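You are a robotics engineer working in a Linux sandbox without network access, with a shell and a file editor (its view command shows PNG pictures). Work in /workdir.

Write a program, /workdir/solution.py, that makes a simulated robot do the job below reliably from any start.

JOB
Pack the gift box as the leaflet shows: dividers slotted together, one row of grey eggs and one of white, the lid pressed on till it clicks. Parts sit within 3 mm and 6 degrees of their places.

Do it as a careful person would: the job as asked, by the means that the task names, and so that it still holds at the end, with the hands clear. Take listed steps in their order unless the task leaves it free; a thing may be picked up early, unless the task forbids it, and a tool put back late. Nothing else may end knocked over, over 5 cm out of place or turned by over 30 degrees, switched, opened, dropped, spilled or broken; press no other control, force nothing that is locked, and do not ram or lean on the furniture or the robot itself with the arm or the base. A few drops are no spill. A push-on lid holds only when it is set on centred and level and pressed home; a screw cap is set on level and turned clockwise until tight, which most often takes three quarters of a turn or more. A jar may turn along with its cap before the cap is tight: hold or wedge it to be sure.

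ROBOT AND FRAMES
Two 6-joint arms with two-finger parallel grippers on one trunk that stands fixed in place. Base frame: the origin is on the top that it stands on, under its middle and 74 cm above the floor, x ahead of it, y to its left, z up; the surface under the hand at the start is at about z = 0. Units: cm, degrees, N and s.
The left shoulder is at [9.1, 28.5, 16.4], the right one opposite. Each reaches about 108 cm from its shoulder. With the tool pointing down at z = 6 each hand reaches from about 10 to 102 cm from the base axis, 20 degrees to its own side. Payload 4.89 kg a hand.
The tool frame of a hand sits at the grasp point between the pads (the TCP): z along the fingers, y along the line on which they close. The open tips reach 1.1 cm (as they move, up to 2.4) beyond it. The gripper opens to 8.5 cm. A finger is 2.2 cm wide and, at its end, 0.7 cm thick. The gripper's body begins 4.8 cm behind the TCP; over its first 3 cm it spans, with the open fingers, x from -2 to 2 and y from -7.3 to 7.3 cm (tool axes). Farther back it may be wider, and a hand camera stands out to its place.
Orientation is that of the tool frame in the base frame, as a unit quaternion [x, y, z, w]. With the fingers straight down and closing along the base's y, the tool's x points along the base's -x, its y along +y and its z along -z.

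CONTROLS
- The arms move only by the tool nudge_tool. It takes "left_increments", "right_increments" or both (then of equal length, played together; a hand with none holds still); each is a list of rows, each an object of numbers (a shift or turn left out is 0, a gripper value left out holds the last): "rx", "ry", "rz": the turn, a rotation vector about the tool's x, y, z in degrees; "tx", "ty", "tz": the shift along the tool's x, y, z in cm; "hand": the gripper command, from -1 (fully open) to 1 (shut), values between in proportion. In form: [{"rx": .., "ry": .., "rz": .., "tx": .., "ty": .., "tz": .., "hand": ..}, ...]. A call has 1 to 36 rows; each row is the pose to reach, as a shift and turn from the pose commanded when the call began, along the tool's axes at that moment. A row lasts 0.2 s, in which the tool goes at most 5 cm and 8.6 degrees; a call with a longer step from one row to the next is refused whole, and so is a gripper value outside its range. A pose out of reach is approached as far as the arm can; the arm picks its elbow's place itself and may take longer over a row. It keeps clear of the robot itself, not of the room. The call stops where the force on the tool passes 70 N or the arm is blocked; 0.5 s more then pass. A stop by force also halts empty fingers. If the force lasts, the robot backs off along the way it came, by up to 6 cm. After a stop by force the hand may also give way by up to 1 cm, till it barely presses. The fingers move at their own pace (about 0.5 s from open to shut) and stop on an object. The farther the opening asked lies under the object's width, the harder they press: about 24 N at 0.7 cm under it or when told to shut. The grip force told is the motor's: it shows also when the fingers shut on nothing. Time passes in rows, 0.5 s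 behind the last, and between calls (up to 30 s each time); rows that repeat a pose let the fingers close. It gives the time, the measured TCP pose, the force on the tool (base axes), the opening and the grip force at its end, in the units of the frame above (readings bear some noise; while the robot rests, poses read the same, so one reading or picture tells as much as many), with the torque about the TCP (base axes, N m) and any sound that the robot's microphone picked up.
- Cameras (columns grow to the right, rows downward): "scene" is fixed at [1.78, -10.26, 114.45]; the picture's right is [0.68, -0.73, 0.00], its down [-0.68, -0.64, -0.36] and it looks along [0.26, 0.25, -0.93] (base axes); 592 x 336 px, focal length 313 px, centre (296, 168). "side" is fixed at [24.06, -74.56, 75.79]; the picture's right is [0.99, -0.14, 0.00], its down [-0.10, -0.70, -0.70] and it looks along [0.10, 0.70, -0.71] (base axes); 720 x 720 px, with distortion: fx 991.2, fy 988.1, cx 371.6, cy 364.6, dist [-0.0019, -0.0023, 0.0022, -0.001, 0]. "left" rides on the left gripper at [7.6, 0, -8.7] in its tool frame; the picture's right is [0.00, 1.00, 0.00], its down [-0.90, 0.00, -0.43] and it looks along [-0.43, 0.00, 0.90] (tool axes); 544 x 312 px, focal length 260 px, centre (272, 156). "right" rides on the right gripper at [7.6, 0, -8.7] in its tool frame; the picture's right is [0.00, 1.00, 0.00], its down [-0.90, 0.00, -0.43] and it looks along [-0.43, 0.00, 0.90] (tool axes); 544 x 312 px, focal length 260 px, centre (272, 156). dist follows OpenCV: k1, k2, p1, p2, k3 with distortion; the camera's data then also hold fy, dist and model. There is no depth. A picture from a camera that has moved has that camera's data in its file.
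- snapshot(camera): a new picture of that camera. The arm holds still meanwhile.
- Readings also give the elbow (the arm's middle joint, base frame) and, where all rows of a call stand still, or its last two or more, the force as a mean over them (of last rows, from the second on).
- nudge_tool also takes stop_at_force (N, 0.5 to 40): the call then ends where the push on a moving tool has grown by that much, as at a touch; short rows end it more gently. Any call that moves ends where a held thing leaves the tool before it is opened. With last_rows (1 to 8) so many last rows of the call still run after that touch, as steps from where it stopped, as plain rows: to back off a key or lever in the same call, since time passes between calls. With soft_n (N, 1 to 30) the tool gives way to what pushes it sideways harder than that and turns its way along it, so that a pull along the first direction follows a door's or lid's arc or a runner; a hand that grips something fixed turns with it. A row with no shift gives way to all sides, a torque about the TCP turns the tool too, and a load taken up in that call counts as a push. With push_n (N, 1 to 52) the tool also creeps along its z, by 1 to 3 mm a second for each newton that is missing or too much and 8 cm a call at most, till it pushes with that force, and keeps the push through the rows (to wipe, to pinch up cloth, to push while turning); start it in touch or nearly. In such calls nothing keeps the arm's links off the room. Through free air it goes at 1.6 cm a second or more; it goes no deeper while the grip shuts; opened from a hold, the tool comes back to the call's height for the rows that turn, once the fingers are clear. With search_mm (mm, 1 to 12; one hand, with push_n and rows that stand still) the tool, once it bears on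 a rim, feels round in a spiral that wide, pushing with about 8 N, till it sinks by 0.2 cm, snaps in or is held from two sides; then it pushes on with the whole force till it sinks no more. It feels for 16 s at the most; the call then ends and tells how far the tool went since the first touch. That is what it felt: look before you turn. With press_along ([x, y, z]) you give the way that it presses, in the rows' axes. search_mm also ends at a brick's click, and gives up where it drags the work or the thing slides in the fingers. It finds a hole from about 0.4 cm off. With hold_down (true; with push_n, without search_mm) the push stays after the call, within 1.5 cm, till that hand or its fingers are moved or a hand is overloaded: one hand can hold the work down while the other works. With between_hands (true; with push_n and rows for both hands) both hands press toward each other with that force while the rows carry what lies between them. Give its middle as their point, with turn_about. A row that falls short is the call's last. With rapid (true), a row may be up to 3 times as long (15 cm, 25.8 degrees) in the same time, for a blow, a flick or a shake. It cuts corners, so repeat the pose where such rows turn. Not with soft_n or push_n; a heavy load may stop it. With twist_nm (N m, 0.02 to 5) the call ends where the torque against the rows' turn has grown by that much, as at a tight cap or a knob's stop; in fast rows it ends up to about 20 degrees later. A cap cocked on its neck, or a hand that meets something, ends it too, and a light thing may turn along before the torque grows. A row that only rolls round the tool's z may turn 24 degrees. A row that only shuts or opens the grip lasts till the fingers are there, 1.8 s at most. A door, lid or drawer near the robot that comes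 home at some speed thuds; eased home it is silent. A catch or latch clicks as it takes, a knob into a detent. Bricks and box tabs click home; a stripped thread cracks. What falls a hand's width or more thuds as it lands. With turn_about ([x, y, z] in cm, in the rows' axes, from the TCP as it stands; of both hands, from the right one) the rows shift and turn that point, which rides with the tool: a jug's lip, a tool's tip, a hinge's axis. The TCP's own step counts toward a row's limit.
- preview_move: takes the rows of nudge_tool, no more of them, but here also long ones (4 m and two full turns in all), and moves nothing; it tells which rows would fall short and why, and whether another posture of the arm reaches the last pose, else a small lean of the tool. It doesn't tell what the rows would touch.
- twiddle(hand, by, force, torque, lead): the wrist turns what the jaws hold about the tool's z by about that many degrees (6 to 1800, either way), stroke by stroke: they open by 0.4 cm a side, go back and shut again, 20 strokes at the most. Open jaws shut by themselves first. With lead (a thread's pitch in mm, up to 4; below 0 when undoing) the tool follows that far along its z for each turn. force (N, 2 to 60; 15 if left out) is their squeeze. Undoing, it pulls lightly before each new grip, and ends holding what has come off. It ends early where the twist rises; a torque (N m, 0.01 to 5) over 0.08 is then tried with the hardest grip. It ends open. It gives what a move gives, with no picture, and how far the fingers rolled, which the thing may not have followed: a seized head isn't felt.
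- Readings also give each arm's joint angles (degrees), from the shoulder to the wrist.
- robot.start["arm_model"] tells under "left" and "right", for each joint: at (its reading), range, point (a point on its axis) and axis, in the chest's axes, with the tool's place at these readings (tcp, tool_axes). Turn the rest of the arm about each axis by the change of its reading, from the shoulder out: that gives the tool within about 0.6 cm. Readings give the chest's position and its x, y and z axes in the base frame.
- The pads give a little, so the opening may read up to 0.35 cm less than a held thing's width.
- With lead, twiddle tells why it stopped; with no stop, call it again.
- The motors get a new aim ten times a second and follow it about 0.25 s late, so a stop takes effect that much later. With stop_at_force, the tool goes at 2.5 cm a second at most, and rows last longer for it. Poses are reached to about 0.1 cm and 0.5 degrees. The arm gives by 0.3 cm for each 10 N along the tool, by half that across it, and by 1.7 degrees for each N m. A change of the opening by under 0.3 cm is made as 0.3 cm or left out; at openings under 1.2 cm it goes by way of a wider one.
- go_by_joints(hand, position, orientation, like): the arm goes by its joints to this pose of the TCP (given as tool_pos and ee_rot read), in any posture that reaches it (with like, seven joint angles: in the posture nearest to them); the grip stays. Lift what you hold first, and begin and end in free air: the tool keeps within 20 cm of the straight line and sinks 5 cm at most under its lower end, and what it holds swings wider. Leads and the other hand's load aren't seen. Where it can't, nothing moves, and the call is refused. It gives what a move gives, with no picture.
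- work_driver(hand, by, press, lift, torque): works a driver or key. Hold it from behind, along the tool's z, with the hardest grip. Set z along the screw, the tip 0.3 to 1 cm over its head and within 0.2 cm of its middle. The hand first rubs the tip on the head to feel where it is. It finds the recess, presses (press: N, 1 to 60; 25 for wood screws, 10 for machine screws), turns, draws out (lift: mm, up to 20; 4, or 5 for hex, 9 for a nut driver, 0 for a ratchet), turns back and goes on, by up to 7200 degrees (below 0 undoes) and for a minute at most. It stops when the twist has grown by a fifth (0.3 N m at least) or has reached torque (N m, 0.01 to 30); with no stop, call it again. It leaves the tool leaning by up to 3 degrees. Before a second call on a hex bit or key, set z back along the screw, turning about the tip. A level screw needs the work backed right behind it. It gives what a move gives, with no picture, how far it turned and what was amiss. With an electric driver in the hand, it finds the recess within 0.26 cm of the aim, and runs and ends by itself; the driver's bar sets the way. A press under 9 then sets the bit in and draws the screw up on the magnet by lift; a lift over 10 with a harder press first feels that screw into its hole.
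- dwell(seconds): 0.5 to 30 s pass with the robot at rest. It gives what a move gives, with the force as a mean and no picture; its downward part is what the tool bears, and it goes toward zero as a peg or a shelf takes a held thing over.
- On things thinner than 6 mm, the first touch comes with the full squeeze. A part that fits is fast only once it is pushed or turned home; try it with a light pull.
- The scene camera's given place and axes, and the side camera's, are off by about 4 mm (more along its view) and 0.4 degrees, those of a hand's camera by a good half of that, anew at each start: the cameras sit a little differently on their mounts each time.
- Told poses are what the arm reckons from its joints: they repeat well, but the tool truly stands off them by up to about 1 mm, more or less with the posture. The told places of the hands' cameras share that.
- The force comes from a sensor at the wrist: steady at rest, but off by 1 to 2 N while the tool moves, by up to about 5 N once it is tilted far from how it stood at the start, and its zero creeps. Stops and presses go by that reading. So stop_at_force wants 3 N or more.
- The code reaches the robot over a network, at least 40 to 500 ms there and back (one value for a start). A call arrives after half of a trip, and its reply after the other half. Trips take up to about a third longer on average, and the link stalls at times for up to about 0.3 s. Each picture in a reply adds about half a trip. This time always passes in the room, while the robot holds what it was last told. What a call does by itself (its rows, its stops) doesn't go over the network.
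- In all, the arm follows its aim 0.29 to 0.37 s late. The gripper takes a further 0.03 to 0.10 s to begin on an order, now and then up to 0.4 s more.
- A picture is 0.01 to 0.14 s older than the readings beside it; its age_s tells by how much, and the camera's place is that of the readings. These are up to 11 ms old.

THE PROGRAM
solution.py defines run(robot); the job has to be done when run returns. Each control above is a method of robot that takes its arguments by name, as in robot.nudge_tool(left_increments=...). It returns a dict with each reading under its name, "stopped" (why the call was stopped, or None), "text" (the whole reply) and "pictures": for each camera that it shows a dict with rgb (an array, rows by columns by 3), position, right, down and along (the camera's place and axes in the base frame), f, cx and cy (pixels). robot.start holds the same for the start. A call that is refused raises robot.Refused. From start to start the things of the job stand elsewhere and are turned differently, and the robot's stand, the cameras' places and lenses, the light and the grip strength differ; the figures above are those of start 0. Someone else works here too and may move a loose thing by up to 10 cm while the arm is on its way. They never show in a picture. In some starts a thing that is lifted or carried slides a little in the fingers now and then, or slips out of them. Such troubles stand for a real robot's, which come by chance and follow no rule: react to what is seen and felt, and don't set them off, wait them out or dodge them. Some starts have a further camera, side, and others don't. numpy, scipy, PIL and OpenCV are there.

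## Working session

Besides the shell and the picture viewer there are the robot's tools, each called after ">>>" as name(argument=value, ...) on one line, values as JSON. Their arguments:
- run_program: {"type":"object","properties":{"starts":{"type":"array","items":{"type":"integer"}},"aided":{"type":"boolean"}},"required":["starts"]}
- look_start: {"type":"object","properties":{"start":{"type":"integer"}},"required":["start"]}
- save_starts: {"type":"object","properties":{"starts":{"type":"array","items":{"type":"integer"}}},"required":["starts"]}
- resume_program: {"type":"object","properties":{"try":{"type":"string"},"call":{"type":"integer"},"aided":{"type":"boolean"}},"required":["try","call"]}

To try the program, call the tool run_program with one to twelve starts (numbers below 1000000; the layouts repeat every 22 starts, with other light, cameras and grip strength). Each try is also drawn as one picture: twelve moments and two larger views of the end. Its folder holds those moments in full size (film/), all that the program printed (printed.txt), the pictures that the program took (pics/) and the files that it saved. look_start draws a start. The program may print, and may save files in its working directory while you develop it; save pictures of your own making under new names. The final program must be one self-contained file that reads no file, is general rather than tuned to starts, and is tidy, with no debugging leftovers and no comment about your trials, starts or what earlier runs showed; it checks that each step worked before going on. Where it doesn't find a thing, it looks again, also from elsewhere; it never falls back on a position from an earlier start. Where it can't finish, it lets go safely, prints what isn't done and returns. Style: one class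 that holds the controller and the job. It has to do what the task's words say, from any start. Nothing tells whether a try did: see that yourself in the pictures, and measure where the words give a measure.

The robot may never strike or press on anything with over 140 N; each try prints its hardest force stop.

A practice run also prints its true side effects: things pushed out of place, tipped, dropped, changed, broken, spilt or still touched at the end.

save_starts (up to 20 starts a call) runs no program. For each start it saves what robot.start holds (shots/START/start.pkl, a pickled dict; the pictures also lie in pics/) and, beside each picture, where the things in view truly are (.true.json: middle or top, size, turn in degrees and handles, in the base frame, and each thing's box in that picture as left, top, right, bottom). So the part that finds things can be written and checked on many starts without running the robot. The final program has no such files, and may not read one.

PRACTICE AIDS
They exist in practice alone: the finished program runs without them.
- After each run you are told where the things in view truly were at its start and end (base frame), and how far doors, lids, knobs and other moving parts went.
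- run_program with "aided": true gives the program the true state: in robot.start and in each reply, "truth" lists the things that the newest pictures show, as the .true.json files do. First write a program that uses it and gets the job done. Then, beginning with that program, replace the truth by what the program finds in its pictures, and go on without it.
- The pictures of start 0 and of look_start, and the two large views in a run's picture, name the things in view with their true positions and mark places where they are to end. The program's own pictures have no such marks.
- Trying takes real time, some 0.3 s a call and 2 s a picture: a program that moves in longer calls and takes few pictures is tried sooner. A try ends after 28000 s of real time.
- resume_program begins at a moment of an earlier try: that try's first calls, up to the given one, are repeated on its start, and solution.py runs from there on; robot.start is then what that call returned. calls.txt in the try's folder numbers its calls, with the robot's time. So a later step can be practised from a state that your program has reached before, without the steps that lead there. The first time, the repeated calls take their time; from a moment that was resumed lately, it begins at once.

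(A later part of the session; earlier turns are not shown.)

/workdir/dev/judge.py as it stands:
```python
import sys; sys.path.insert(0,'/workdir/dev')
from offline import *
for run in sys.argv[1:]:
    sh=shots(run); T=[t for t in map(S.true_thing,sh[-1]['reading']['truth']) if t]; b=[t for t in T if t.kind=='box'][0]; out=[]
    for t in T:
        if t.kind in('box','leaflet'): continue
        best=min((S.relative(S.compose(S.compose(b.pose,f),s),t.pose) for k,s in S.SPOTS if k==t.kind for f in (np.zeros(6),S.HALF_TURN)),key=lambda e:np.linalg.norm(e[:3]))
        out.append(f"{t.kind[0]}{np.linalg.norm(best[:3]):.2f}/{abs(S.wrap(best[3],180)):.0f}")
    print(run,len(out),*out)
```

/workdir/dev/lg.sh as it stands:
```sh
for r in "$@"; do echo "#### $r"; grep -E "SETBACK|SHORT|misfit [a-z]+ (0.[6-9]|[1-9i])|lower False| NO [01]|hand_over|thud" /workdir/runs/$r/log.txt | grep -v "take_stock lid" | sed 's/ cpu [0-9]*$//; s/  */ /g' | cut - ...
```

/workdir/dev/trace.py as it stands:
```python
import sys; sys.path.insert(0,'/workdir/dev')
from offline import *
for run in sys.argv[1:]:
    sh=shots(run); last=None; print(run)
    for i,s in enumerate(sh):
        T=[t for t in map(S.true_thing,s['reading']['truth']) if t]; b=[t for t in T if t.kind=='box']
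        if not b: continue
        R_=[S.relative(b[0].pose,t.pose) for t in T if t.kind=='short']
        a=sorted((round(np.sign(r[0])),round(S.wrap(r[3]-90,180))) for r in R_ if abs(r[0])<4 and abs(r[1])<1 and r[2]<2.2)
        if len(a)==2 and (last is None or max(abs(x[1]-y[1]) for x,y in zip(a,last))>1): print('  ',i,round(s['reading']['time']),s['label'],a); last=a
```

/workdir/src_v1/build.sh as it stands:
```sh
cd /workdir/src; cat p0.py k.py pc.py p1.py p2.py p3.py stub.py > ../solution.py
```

>>> run_program(starts=[39,49,65,58,62,44,45,47], aided=true)

```text
start 39: the program ran to its end; ended at 1283 s after 510 calls; force stops 0; side effects: none; picture: runs/020_start39/film.png
truly, at the start (base frame, cm): gift box middle [40.2, 7.3, 1.7], turned 1.0 degrees; long divider middle [42.6, -13.1, 2.4], turned -88.0 degrees; short divider middle [34.2, -13.4, 2.4], turned -88.0 degrees; short divider middle [38.4, -13.2, 2.4], turned -88.0 degrees; grey duck egg middle [15.4, 21.2, 2.3], turned -157.0 degrees; grey duck egg middle [14.8, 51.5, 2.3], turned -12.0 degrees; grey duck egg middle [21.8, 30.7, 2.3], turned 143.0 degrees; white duck egg middle [21.3, 5.9, 2.3], turned -86.0 degrees; white duck egg middle [35.0, 29.3, 2.7], turned 103.0 degrees; white duck egg middle [48.5, 22.9, 2.3], turned -115.0 degrees; clear lid middle [15.0, -11.5, 3.1], turned 106.0 degrees; leaflet middle [64.1, 9.4, 13.3], turned -92.0 degrees; divider stand middle [38.4, -13.2, 1.0], turned -88.0 degrees; egg flat middle [33.0, 38.5, 0.6], turned -104.0 degrees
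truly, at the end (base frame, cm): gift box middle [40.4, 7.1, 1.7], turned 1.0 degrees; long divider middle [40.4, 7.1, 1.8], turned 1.0 degrees; short divider middle [37.3, 7.1, 1.8], turned -89.0 degrees; short divider middle [43.5, 7.1, 1.8], turned -89.0 degrees; grey duck egg middle [34.0, 9.8, 2.7], turned -179.0 degrees; grey duck egg middle [40.4, 9.8, 2.7], turned 0.0 degrees; grey duck egg middle [46.6, 9.9, 2.7], turned -177.0 degrees; white duck egg middle [40.4, 4.5, 2.7], turned 0.0 degrees; white duck egg middle [46.6, 4.6, 2.7], turned -178.0 degrees; white duck egg middle [34.2, 4.4, 2.7], turned -177.0 degrees; clear lid middle [40.4, 7.1, 5.1], turned -179.0 degrees; divider stand middle [38.4, -13.2, 1.0], turned -88.0 degrees; leaflet middle [64.1, 9.4, 13.3], turned -92.0 degrees; egg flat middle [33.1, 38.5, 0.6], turned -104.0 degrees

start 49: the program ran to its end; ended at 1129 s after 459 calls; force stops 0; side effects: none; picture: runs/020_start49/film.png
truly, at the start (base frame, cm): gift box middle [25.4, -12.9, 1.7], turned -156.0 degrees; long divider middle [44.7, -35.2, 2.4], turned -79.0 degrees; short divider middle [36.5, -36.7, 2.4], turned -79.0 degrees; short divider middle [40.6, -36.0, 2.4], turned -79.0 degrees; grey duck egg middle [14.7, 15.9, 2.3], turned -61.0 degrees; grey duck egg middle [28.5, 9.5, 2.7], turned -90.0 degrees; grey duck egg middle [40.0, 34.7, 2.3], turned 100.0 degrees; white duck egg middle [48.8, 16.3, 2.3], turned -112.0 degrees; white duck egg middle [18.3, 29.9, 2.3], turned 49.0 degrees; white duck egg middle [43.8, -9.7, 2.3], turned -20.0 degrees; clear lid middle [23.5, -38.7, 3.1], turned -89.0 degrees; leaflet middle [62.5, -10.6, 13.3], turned -87.0 degrees; egg flat middle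 [32.2, 17.0, 0.6], turned -90.0 degrees; divider stand middle [40.6, -36.0, 1.0], turned -79.0 degrees
truly, at the end (base frame, cm): gift box middle [25.5, -12.9, 1.7], turned -156.0 degrees; long divider middle [25.5, -12.9, 1.8], turned -156.0 degrees; short divider middle [28.4, -11.7, 1.8], turned -67.0 degrees; short divider middle [22.7, -14.2, 1.8], turned -66.0 degrees; grey duck egg middle [20.8, -17.9, 2.7], turned 22.0 degrees; grey duck egg middle [26.5, -15.3, 2.7], turned -157.0 degrees; grey duck egg middle [32.3, -12.9, 2.7], turned -157.0 degrees; white duck egg middle [30.1, -7.9, 2.7], turned -156.0 degrees; white duck egg middle [24.4, -10.5, 2.7], turned 23.0 degrees; white duck egg middle [18.7, -12.9, 2.7], turned 23.0 degrees; clear lid middle [25.5, -12.9, 5.1], turned -157.0 degrees; divider stand middle [40.5, -36.0, 1.0], turned -79.0 degrees; leaflet middle [62.5, -10.6, 13.3], turned -87.0 degrees; egg flat middle [32.2, 17.0, 0.6], turned -90.0 degrees

start 65: the program ran to its end; ended at 1520 s after 560 calls; force stops 0; side effects: none; picture: runs/020_start65/film.png
truly, at the start (base frame, cm): gift box middle [38.9, 1.7, 1.7], turned 22.0 degrees; long divider middle [48.5, -27.4, 2.4], turned -65.0 degrees; short divider middle [40.9, -31.0, 2.4], turned -65.0 degrees; short divider middle [44.7, -29.2, 2.4], turned -65.0 degrees; grey duck egg middle [30.8, 44.3, 2.3], turned 144.0 degrees; grey duck egg middle [14.9, 9.4, 2.3], turned -22.0 degrees; grey duck egg middle [43.7, 17.5, 2.3], turned -155.0 degrees; white duck egg middle [23.1, -2.2, 2.3], turned 79.0 degrees; white duck egg middle [17.1, 27.8, 2.3], turned -160.0 degrees; white duck egg middle [51.0, 35.3, 2.3], turned -95.0 degrees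; clear lid middle [17.0, -21.6, 3.1], turned 22.0 degrees; leaflet middle [64.1, 0.0, 13.3], turned -90.0 degrees; divider stand middle [44.7, -29.2, 1.0], turned -65.0 degrees
truly, at the end (base frame, cm): gift box middle [38.9, 1.6, 1.7], turned 23.0 degrees; long divider middle [38.9, 1.6, 1.8], turned 23.0 degrees; short divider middle [35.9, 0.4, 1.8], turned -68.0 degrees; short divider middle [41.8, 2.9, 1.8], turned -67.0 degrees; grey duck egg middle [39.8, -0.7, 2.7], turned -153.0 degrees; grey duck egg middle [34.2, -3.2, 2.7], turned 24.0 degrees; grey duck egg middle [45.7, 1.6, 2.7], turned -158.0 degrees; white duck egg middle [43.6, 6.5, 2.7], turned 24.0 degrees; white duck egg middle [32.1, 1.6, 2.7], turned -159.0 degrees; white duck egg middle [37.8, 4.1, 2.7], turned -158.0 degrees; clear lid middle [38.9, 1.6, 5.1], turned 23.0 degrees; leaflet middle [64.1, 0.0, 13.3], turned -90.0 degrees; divider stand middle [44.7, -29.2, 1.0], turned -65.0 degrees; egg flat middle [32.2, 27.0, 0.6], turned -90.0 degrees
Setback: the long divider slipped out of the right hand.
Setback: the short divider slipped out of the right hand.

start 58: the program ran to its end; ended at 1341 s after 537 calls; force stops 0; side effects: none; picture: runs/020_start58/film.png
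truly, at the start (base frame, cm): gift box middle [34.7, 2.3, 1.7], turned 102.0 degrees; long divider middle [47.5, -20.4, 2.4], turned -76.0 degrees; short divider middle [39.4, -22.4, 2.4], turned -76.0 degrees; short divider middle [43.4, -21.4, 2.4], turned -76.0 degrees; grey duck egg middle [43.2, 27.8, 2.3], turned -112.0 degrees; grey duck egg middle [15.3, 6.5, 2.3], turned 175.0 degrees; grey duck egg middle [45.4, 40.5, 2.3], turned 51.0 degrees; white duck egg middle [13.0, 29.6, 2.3], turned 96.0 degrees; white duck egg middle [20.5, 16.0, 2.3], turned 95.0 degrees; white duck egg middle [41.8, 50.2, 2.3], turned -48.0 degrees; clear lid middle [17.1, -17.0, 3.1], turned -104.0 degrees; leaflet middle [62.1, 7.9, 13.3], turned -88.0 degrees; egg flat middle [32.2, 32.0, 0.6], turned -90.0 degrees; divider stand middle [43.4, -21.4, 1.0], turned -76.0 degrees
truly, at the end (base frame, cm): gift box middle [34.7, 2.5, 1.7], turned 103.0 degrees; long divider middle [34.7, 2.6, 1.8], turned -77.0 degrees; short divider middle [35.4, -0.5, 1.8], turned 13.0 degrees; short divider middle [34.1, 5.6, 1.8], turned 12.0 degrees; grey duck egg middle [36.0, 9.1, 2.7], turned -78.0 degrees; grey duck egg middle [38.7, -3.0, 2.7], turned 102.0 degrees; grey duck egg middle [37.4, 3.0, 2.7], turned 103.0 degrees; white duck egg middle [32.1, 2.0, 2.7], turned 104.0 degrees; white duck egg middle [30.8, 8.1, 2.7], turned 101.0 degrees; white duck egg middle [33.5, -4.2, 2.7], turned -78.0 degrees; clear lid middle [34.7, 2.5, 5.1], turned -77.0 degrees; leaflet middle [62.1, 7.9, 13.3], turned -88.0 degrees; divider stand middle [43.4, -21.4, 1.0], turned -76.0 degrees; egg flat middle [32.2, 32.0, 0.6], turned -90.0 degrees; purple lollipop middle [39.3, 91.0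, 5.1], turned -90.0 degrees; orange lollipop middle [34.5, 91.0, 5.1], turned -90.0 degrees

start 62: the program ran to its end; ended at 1273 s after 495 calls; force stops 0; side effects: none; picture: runs/020_start62/film.png
truly, at the start (base frame, cm): gift box middle [21.8, 1.4, 1.7], turned 21.0 degrees; long divider middle [43.2, -23.4, 2.4], turned -88.0 degrees; short divider middle [34.8, -23.7, 2.4], turned -88.0 degrees; short divider middle [39.0, -23.6, 2.4], turned -88.0 degrees; grey duck egg middle [50.3, 26.0, 2.3], turned 53.0 degrees; grey duck egg middle [41.7, 7.0, 2.3], turned -43.0 degrees; grey duck egg middle [35.5, 46.8, 2.3], turned 162.0 degrees; white duck egg middle [14.3, 18.3, 2.3], turned -132.0 degrees; white duck egg middle [54.8, 36.7, 2.3], turned 109.0 degrees; white duck egg middle [19.0, 26.8, 2.3], turned 167.0 degrees; clear lid middle [11.6, -24.9, 3.1], turned 1.0 degrees; leaflet middle [62.7, -2.4, 13.3], turned -87.0 degrees; divider stand middle [39.0, -23.6, 1.0], turned -88.0 degrees; purple lollipop middle [39.4, 85.9, 5.1], turned -90.0 degrees; egg flat middle [32.2, 27.0, 0.6], turned -90.0 degrees
truly, at the end (base frame, cm): gift box middle [21.8, 1.5, 1.7], turned 20.0 degrees; long divider middle [21.8, 1.5, 1.8], turned -160.0 degrees; short divider middle [18.9, 0.4, 1.8], turned -70.0 degrees; short divider middle [24.8, 2.5, 1.8], turned -70.0 degrees; grey duck egg middle [16.9, -3.2, 2.7], turned 20.0 degrees; grey duck egg middle [28.6, 1.1, 2.7], turned 20.0 degrees; grey duck egg middle [22.8, -1.0, 2.7], turned -162.0 degrees; white duck egg middle [20.8, 3.9, 2.7], turned -160.0 degrees; white duck egg middle [26.7, 6.1, 2.7], turned 19.0 degrees; white duck egg middle [15.0, 1.7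, 2.7], turned 20.0 degrees; clear lid middle [21.8, 1.5, 5.1], turned 20.0 degrees; divider stand middle [39.1, -23.6, 1.0], turned -89.0 degrees; egg flat middle [32.2, 27.0, 0.6], turned -90.0 degrees; leaflet middle [62.7, -2.4, 13.3], turned -87.0 degrees

start 44: the program ran to its end; ended at 1123 s after 491 calls; force stops 0; side effects: none; picture: runs/020_start44/film.png
truly, at the start (base frame, cm): gift box middle [30.4, 0.1, 1.7], turned 103.0 degrees; long divider middle [48.9, -25.0, 2.4], turned -87.0 degrees; short divider middle [40.5, -25.4, 2.4], turned -87.0 degrees; short divider middle [44.7, -25.2, 2.4], turned -87.0 degrees; grey duck egg middle [34.9, 40.1, 2.3], turned -92.0 degrees; grey duck egg middle [45.5, 26.6, 2.3], turned 21.0 degrees; grey duck egg middle [7.9, 26.6, 2.3], turned 161.0 degrees; white duck egg middle [21.4, 45.3, 2.3], turned -128.0 degrees; white duck egg middle [16.9, 16.0, 2.3], turned 25.0 degrees; white duck egg middle [44.7, 5.4, 2.3], turned 56.0 degrees; clear lid middle [15.2, -26.8, 3.1], turned 163.0 degrees; leaflet middle [64.1, 0.0, 13.3], turned -90.0 degrees; divider stand middle [44.7, -25.2, 1.0], turned -87.0 degrees; egg flat middle [32.2, 27.0, 0.6], turned -90.0 degrees
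truly, at the end (base frame, cm): gift box middle [30.6, 0.0, 1.7], turned 102.0 degrees; long divider middle [30.5, 0.0, 1.8], turned -78.0 degrees; short divider middle [29.9, 3.1, 1.8], turned -172.0 degrees; short divider middle [31.2, -3.1, 1.8], turned -168.0 degrees; grey duck egg middle [34.6, -5.6, 2.7], turned -76.0 degrees; grey duck egg middle [31.9, 6.7, 2.7], turned 103.0 degrees; grey duck egg middle [33.1, 0.5, 2.7], turned 100.0 degrees; white duck egg middle [28.1, -0.5, 2.7], turned -75.0 degrees; white duck egg middle [29.4, -6.8, 2.7], turned 102.0 degrees; white duck egg middle [26.6, 5.6, 2.7], turned 104.0 degrees; clear lid middle [30.6, 0.0, 5.1], turned 102.0 degrees; egg flat middle [32.2, 27.0, 0.6], turned -90.0 degrees; divider stand middle [44.7, -25.2, 1.0], turned -87.0 degrees; leaflet middle [64.1, 0.0, 13.3], turned -90.0 degrees

start 45: the program ran to its end; ended at 1296 s after 517 calls; force stops 0; side effects: none; picture: runs/020_start45/film.png
truly, at the start (base frame, cm): gift box middle [28.3, -1.4, 1.7], turned 2.0 degrees; long divider middle [44.3, -29.5, 2.4], turned -90.0 degrees; short divider middle [35.9, -29.5, 2.4], turned -90.0 degrees; short divider middle [40.1, -29.5, 2.4], turned -90.0 degrees; grey duck egg middle [39.9, 25.4, 2.3], turned 89.0 degrees; grey duck egg middle [27.0, 39.6, 2.3], turned 31.0 degrees; grey duck egg middle [10.6, -7.8, 2.3], turned -10.0 degrees; white duck egg middle [43.3, 21.6, 2.3], turned -57.0 degrees; white duck egg middle [44.0, 34.5, 2.3], turned 26.0 degrees; white duck egg middle [36.0, -14.1, 2.3], turned -46.0 degrees; clear lid middle [16.4, -24.7, 3.1], turned -29.0 degrees; leaflet middle [58.6, -2.7, 13.3], turned -89.0 degrees; divider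 stand middle [40.1, -29.5, 1.0], turned -90.0 degrees; egg flat middle [27.2, 22.0, 0.6], turned -90.0 degrees
truly, at the end (base frame, cm): gift box middle [28.5, -1.3, 1.7], turned 2.0 degrees; long divider middle [28.4, -1.4, 1.8], turned -178.0 degrees; short divider middle [25.3, -1.4, 1.8], turned -89.0 degrees; short divider middle [31.6, -1.3, 1.8], turned -88.0 degrees; grey duck egg middle [34.7, 1.5, 2.7], turned 0.0 degrees; grey duck egg middle [22.1, 1.2, 2.7], turned 2.0 degrees; grey duck egg middle [28.4, 1.4, 2.7], turned 2.0 degrees; white duck egg middle [22.3, -4.1, 2.7], turned 2.0 degrees; white duck egg middle [28.7, -4.0, 2.7], turned 2.0 degrees; white duck egg middle [34.8, -3.8, 2.7], turned 2.0 degrees; clear lid middle [28.5, -1.3, 5.1], turned 2.0 degrees; divider stand middle [40.0, -29.5, 1.0], turned -89.0 degrees; leaflet middle [58.6, -2.7, 13.3], turned -89.0 degrees; egg flat middle [27.2, 22.0, 0.6], turned -90.0 degrees

start 47: the program ran to its end; ended at 1434 s after 598 calls; force stops 0; side effects: none; picture: runs/020_start47/film.png
truly, at the start (base frame, cm): gift box middle [33.4, -4.1, 1.7], turned 178.0 degrees; long divider middle [49.0, -31.8, 2.4], turned -88.0 degrees; short divider middle [40.6, -32.1, 2.4], turned -88.0 degrees; short divider middle [44.8, -32.0, 2.4], turned -88.0 degrees; grey duck egg middle [11.9, 23.1, 2.3], turned 127.0 degrees; grey duck egg middle [43.3, 35.4, 2.3], turned 123.0 degrees; grey duck egg middle [18.7, 3.2, 2.3], turned 86.0 degrees; white duck egg middle [47.5, 6.7, 2.3], turned -17.0 degrees; white duck egg middle [10.9, 8.5, 2.3], turned -77.0 degrees; white duck egg middle [33.5, -25.0, 2.3], turned -6.0 degrees; clear lid middle [25.4,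 -40.1, 3.1], turned -40.0 degrees; leaflet middle [63.7, -7.1, 13.3], turned -93.0 degrees; divider stand middle [44.8, -32.0, 1.0], turned -88.0 degrees; egg flat middle [32.2, 17.0, 0.6], turned -90.0 degrees
truly, at the end (base frame, cm): gift box middle [33.5, -4.1, 1.7], turned 178.0 degrees; long divider middle [33.4, -4.1, 1.8], turned -2.0 degrees; short divider middle [36.5, -4.3, 1.8], turned -93.0 degrees; short divider middle [30.3, -4.0, 1.8], turned -93.0 degrees; grey duck egg middle [33.5, -1.5, 2.7], turned 178.0 degrees; grey duck egg middle [27.3, -1.2, 2.7], turned 178.0 degrees; grey duck egg middle [39.9, -1.7, 2.7], turned -2.0 degrees; white duck egg middle [27.2, -6.5, 2.7], turned -1.0 degrees; white duck egg middle [33.4, -6.8, 2.7], turned -3.0 degrees; white duck egg middle [39.6, -7.0, 2.7], turned 1.0 degrees; clear lid middle [33.5, -4.1, 5.1], turned -2.0 degrees; divider stand middle [44.8, -32.0, 1.0], turned -88.0 degrees; leaflet middle [63.7, -7.1, 13.3], turned -93.0 degrees; egg flat middle [32.2, 17.0, 0.6], turned -90.0 degrees
```

```bash
cd /workdir; ls runs | tail -9; OMP_NUM_THREADS=1 python3 dev/judge.py 020_start{39,49,65,58,62,44,45,47}; W=140 sh dev/lg.sh 020_start{39,49,65,58,62,44,45,47}; python3 dev/trace.py 020_start44 019_start27 019_start36
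```

```text
019_start43
020_start39
020_start44
020_start45
020_start47
020_start49
020_start58
020_start62
020_start65
020_start39 10 l0.00/0 s0.06/0 s0.06/0 g0.22/0 g0.11/1 g0.09/2 w0.07/1 w0.12/1 w0.06/2 l0.00/0
020_start49 10 l0.00/0 s0.08/1 s0.07/0 g0.09/2 g0.08/1 g0.16/1 w0.09/0 w0.06/1 w0.16/1 l0.00/1
020_start65 10 l0.00/0 s0.12/1 s0.08/0 g0.17/4 g0.09/1 g0.06/1 w0.08/1 w0.06/2 w0.13/1 l0.00/0
020_start58 10 l0.10/0 s0.05/0 s0.12/1 g0.19/1 g0.06/1 g0.18/0 w0.11/1 w0.12/2 w0.08/1 l0.00/0
020_start62 10 l0.00/0 s0.05/0 s0.09/0 g0.14/0 g0.10/0 g0.12/2 w0.13/0 w0.10/1 w0.13/0 l0.00/0
020_start44 10 l0.10/0 s0.06/4 s0.06/0 g0.15/2 g0.07/1 g0.09/2 w0.09/3 w0.15/0 w0.15/2 l0.00/0
020_start45 10 l0.14/0 s0.07/1 s0.11/0 g0.07/2 g0.12/0 g0.10/0 w0.07/0 w0.14/0 w0.12/0 l0.00/0
020_start47 10 l0.10/0 s0.16/1 s0.07/1 g0.11/0 g0.09/0 g0.07/0 w0.07/1 w0.10/1 w0.10/3 l0.00/0
#### 020_start39
 379.7 c143 p49 lower False off [0.01 -0.02 2.61 0.24 0.02 0.20]
 709.8 c281 p94 misfit grey 2.43 [0.22 -0.04 0.20 -14.55 0.00 0.00] true [0.15 -0.02 0.05 -16.00]
#### 020_start49
#### 020_start65
 170.5 c54 p19 SETBACK in ['fill', 'lift'] the long divider slipped out of the right hand
 351.7 c117 p38 SETBACK in ['fill', 'lift'] the short divider slipped out of the right hand
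 655.1 c232 p76 misfit grey 0.85 [0.04 0.07 0.26 174.91 0.00 0.00] true [0.09 -0.02 0.05 -5.00]
1266.5 c467 p150 misfit grey 0.63 [-0.09 0.16 0.15 -1.99 0.00 0.00] true [0.01 0.07 0.05 -1.00]
1331.9 c493 p157 misfit grey 0.64 [-0.02 -0.07 0.16 3.85 0.00 0.00] true [0.03 -0.15 0.05 5.00]
#### 020_start58
 461.4 c183 p58 misfit grey 0.72 [-0.01 0.06 0.31 -175.69 0.00 0.00] true [0.10 0.03 0.05 2.00]
 789.1 c316 p98 misfit white 0.64 [0.11 -0.05 0.37 -176.17 0.00 0.00] true [0.02 0.06 0.05 1.00]
1016.1 c410 p127 misfit white 1.10 [-0.16 0.18 0.22 6.62 0.00 0.00] true [-0.25 0.21 0.05 5.00]
#### 020_start62
 570.4 c220 p69 misfit grey 0.94 [-0.00 0.05 0.29 174.37 0.00 0.00] true [-0.05 0.12 0.05 -5.00]
#### 020_start44
 815.5 c364 p115 misfit white 1.36 [-0.41 -0.03 0.19 175.82 0.00 0.00] true [-0.37 -0.06 0.05 -3.00]
#### 020_start45
 466.4 c184 p58 misfit grey 0.79 [0.01 0.02 0.21 4.74 0.00 0.00] true [0.05 -0.00 0.05 4.00]
 628.7 c248 p76 misfit grey 0.62 [-0.09 0.02 0.27 -176.30 0.00 0.00] true [-0.07 -0.03 0.05 2.00]
#### 020_start47
 454.0 c187 p62 misfit grey 1.02 [0.02 0.05 0.36 6.14 0.00 0.00] true [0.06 0.07 0.05 5.00]
 603.1 c249 p80 misfit grey 0.62 [0.14 -0.04 0.37 -176.31 0.00 0.00] true [0.16 -0.19 0.05 4.00]
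 753.9 c314 p99 misfit grey 1.05 [0.31 -0.01 0.42 -2.35 0.00 0.00] true [0.31 -0.11 0.05 -5.00]
 966.8 c409 p128 misfit white 0.92 [0.00 0.05 0.43 5.50 0.00 0.00] true [-0.06 -0.07 0.05 5.00]
1259.3 c529 p166 misfit white 0.67 [0.04 0.04 0.37 4.03 0.00 0.00] true [0.04 -0.06 0.05 3.00]
1314.1 c554 p173 misfit white 0.63 [0.01 0.01 0.39 3.75 0.00 0.00] true [0.04 -0.06 0.05 3.00]
020_start44
   46 340 fill/misfit [(-1, 0), (1, 0)]
   112 793 misfit/find_slope [(-1, 0), (1, -4)]
019_start27
   46 366 fill/misfit [(-1, -1), (1, -1)]
   56 456 misfit/find_slope [(-1, -1), (1, -3)]
019_start36
   46 352 fill/misfit [(-1, -1), (1, 0)]
   55 417 misfit/find_slope [(-1, -4), (1, 0)]
   188 1434 misfit/find_slope [(-1, -3), (1, 3)]
```

```bash
cd /workdir; ls; ls src dev; wc -l src/*; cat src/build.sh
```

```text
dev
pics
runs
shots
solution.py
src
src_v1
src_v13
src_v14
start0
dev:
__pycache__
cache.py
chroma.py
crop.py
dl.sh
ed.py
eggstat.py
ex.py
fake.py
fallen.py
fitbox.py
fitdiv.py
fitshow.py
flt.sh
gfit.py
judge.py
kin.py
lean.py
lean2.py
lg.sh
m1.png
m2.png
mont.py
mount.py
moved.py
offline.py
post.py
probe_an.py
refit.py
routes.py
sh.py
slope.py
summ.py
t_cal.py
t_div.py
t_egg3.py
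t_eggs.py
t_held.py
t_held2.py
t_search.py
trace.py
truth.py
up.py
vis.py
wb.py

src:
build.sh
dbg.py
drop.py
k.py
p0.py
p1.py
p2.py
p3.py
p4.py
pc.py
stub.py
    1 src/build.sh
   96 src/dbg.py
   25 src/drop.py
   58 src/k.py
  146 src/p0.py
  214 src/p1.py
  271 src/p2.py
  259 src/p3.py
  333 src/p4.py
   28 src/pc.py
  136 src/stub.py
 1567 total
cd /workdir/src; cat p0.py k.py pc.py p1.py p2.py p3.py p4.py $@ > ../solution.py
```

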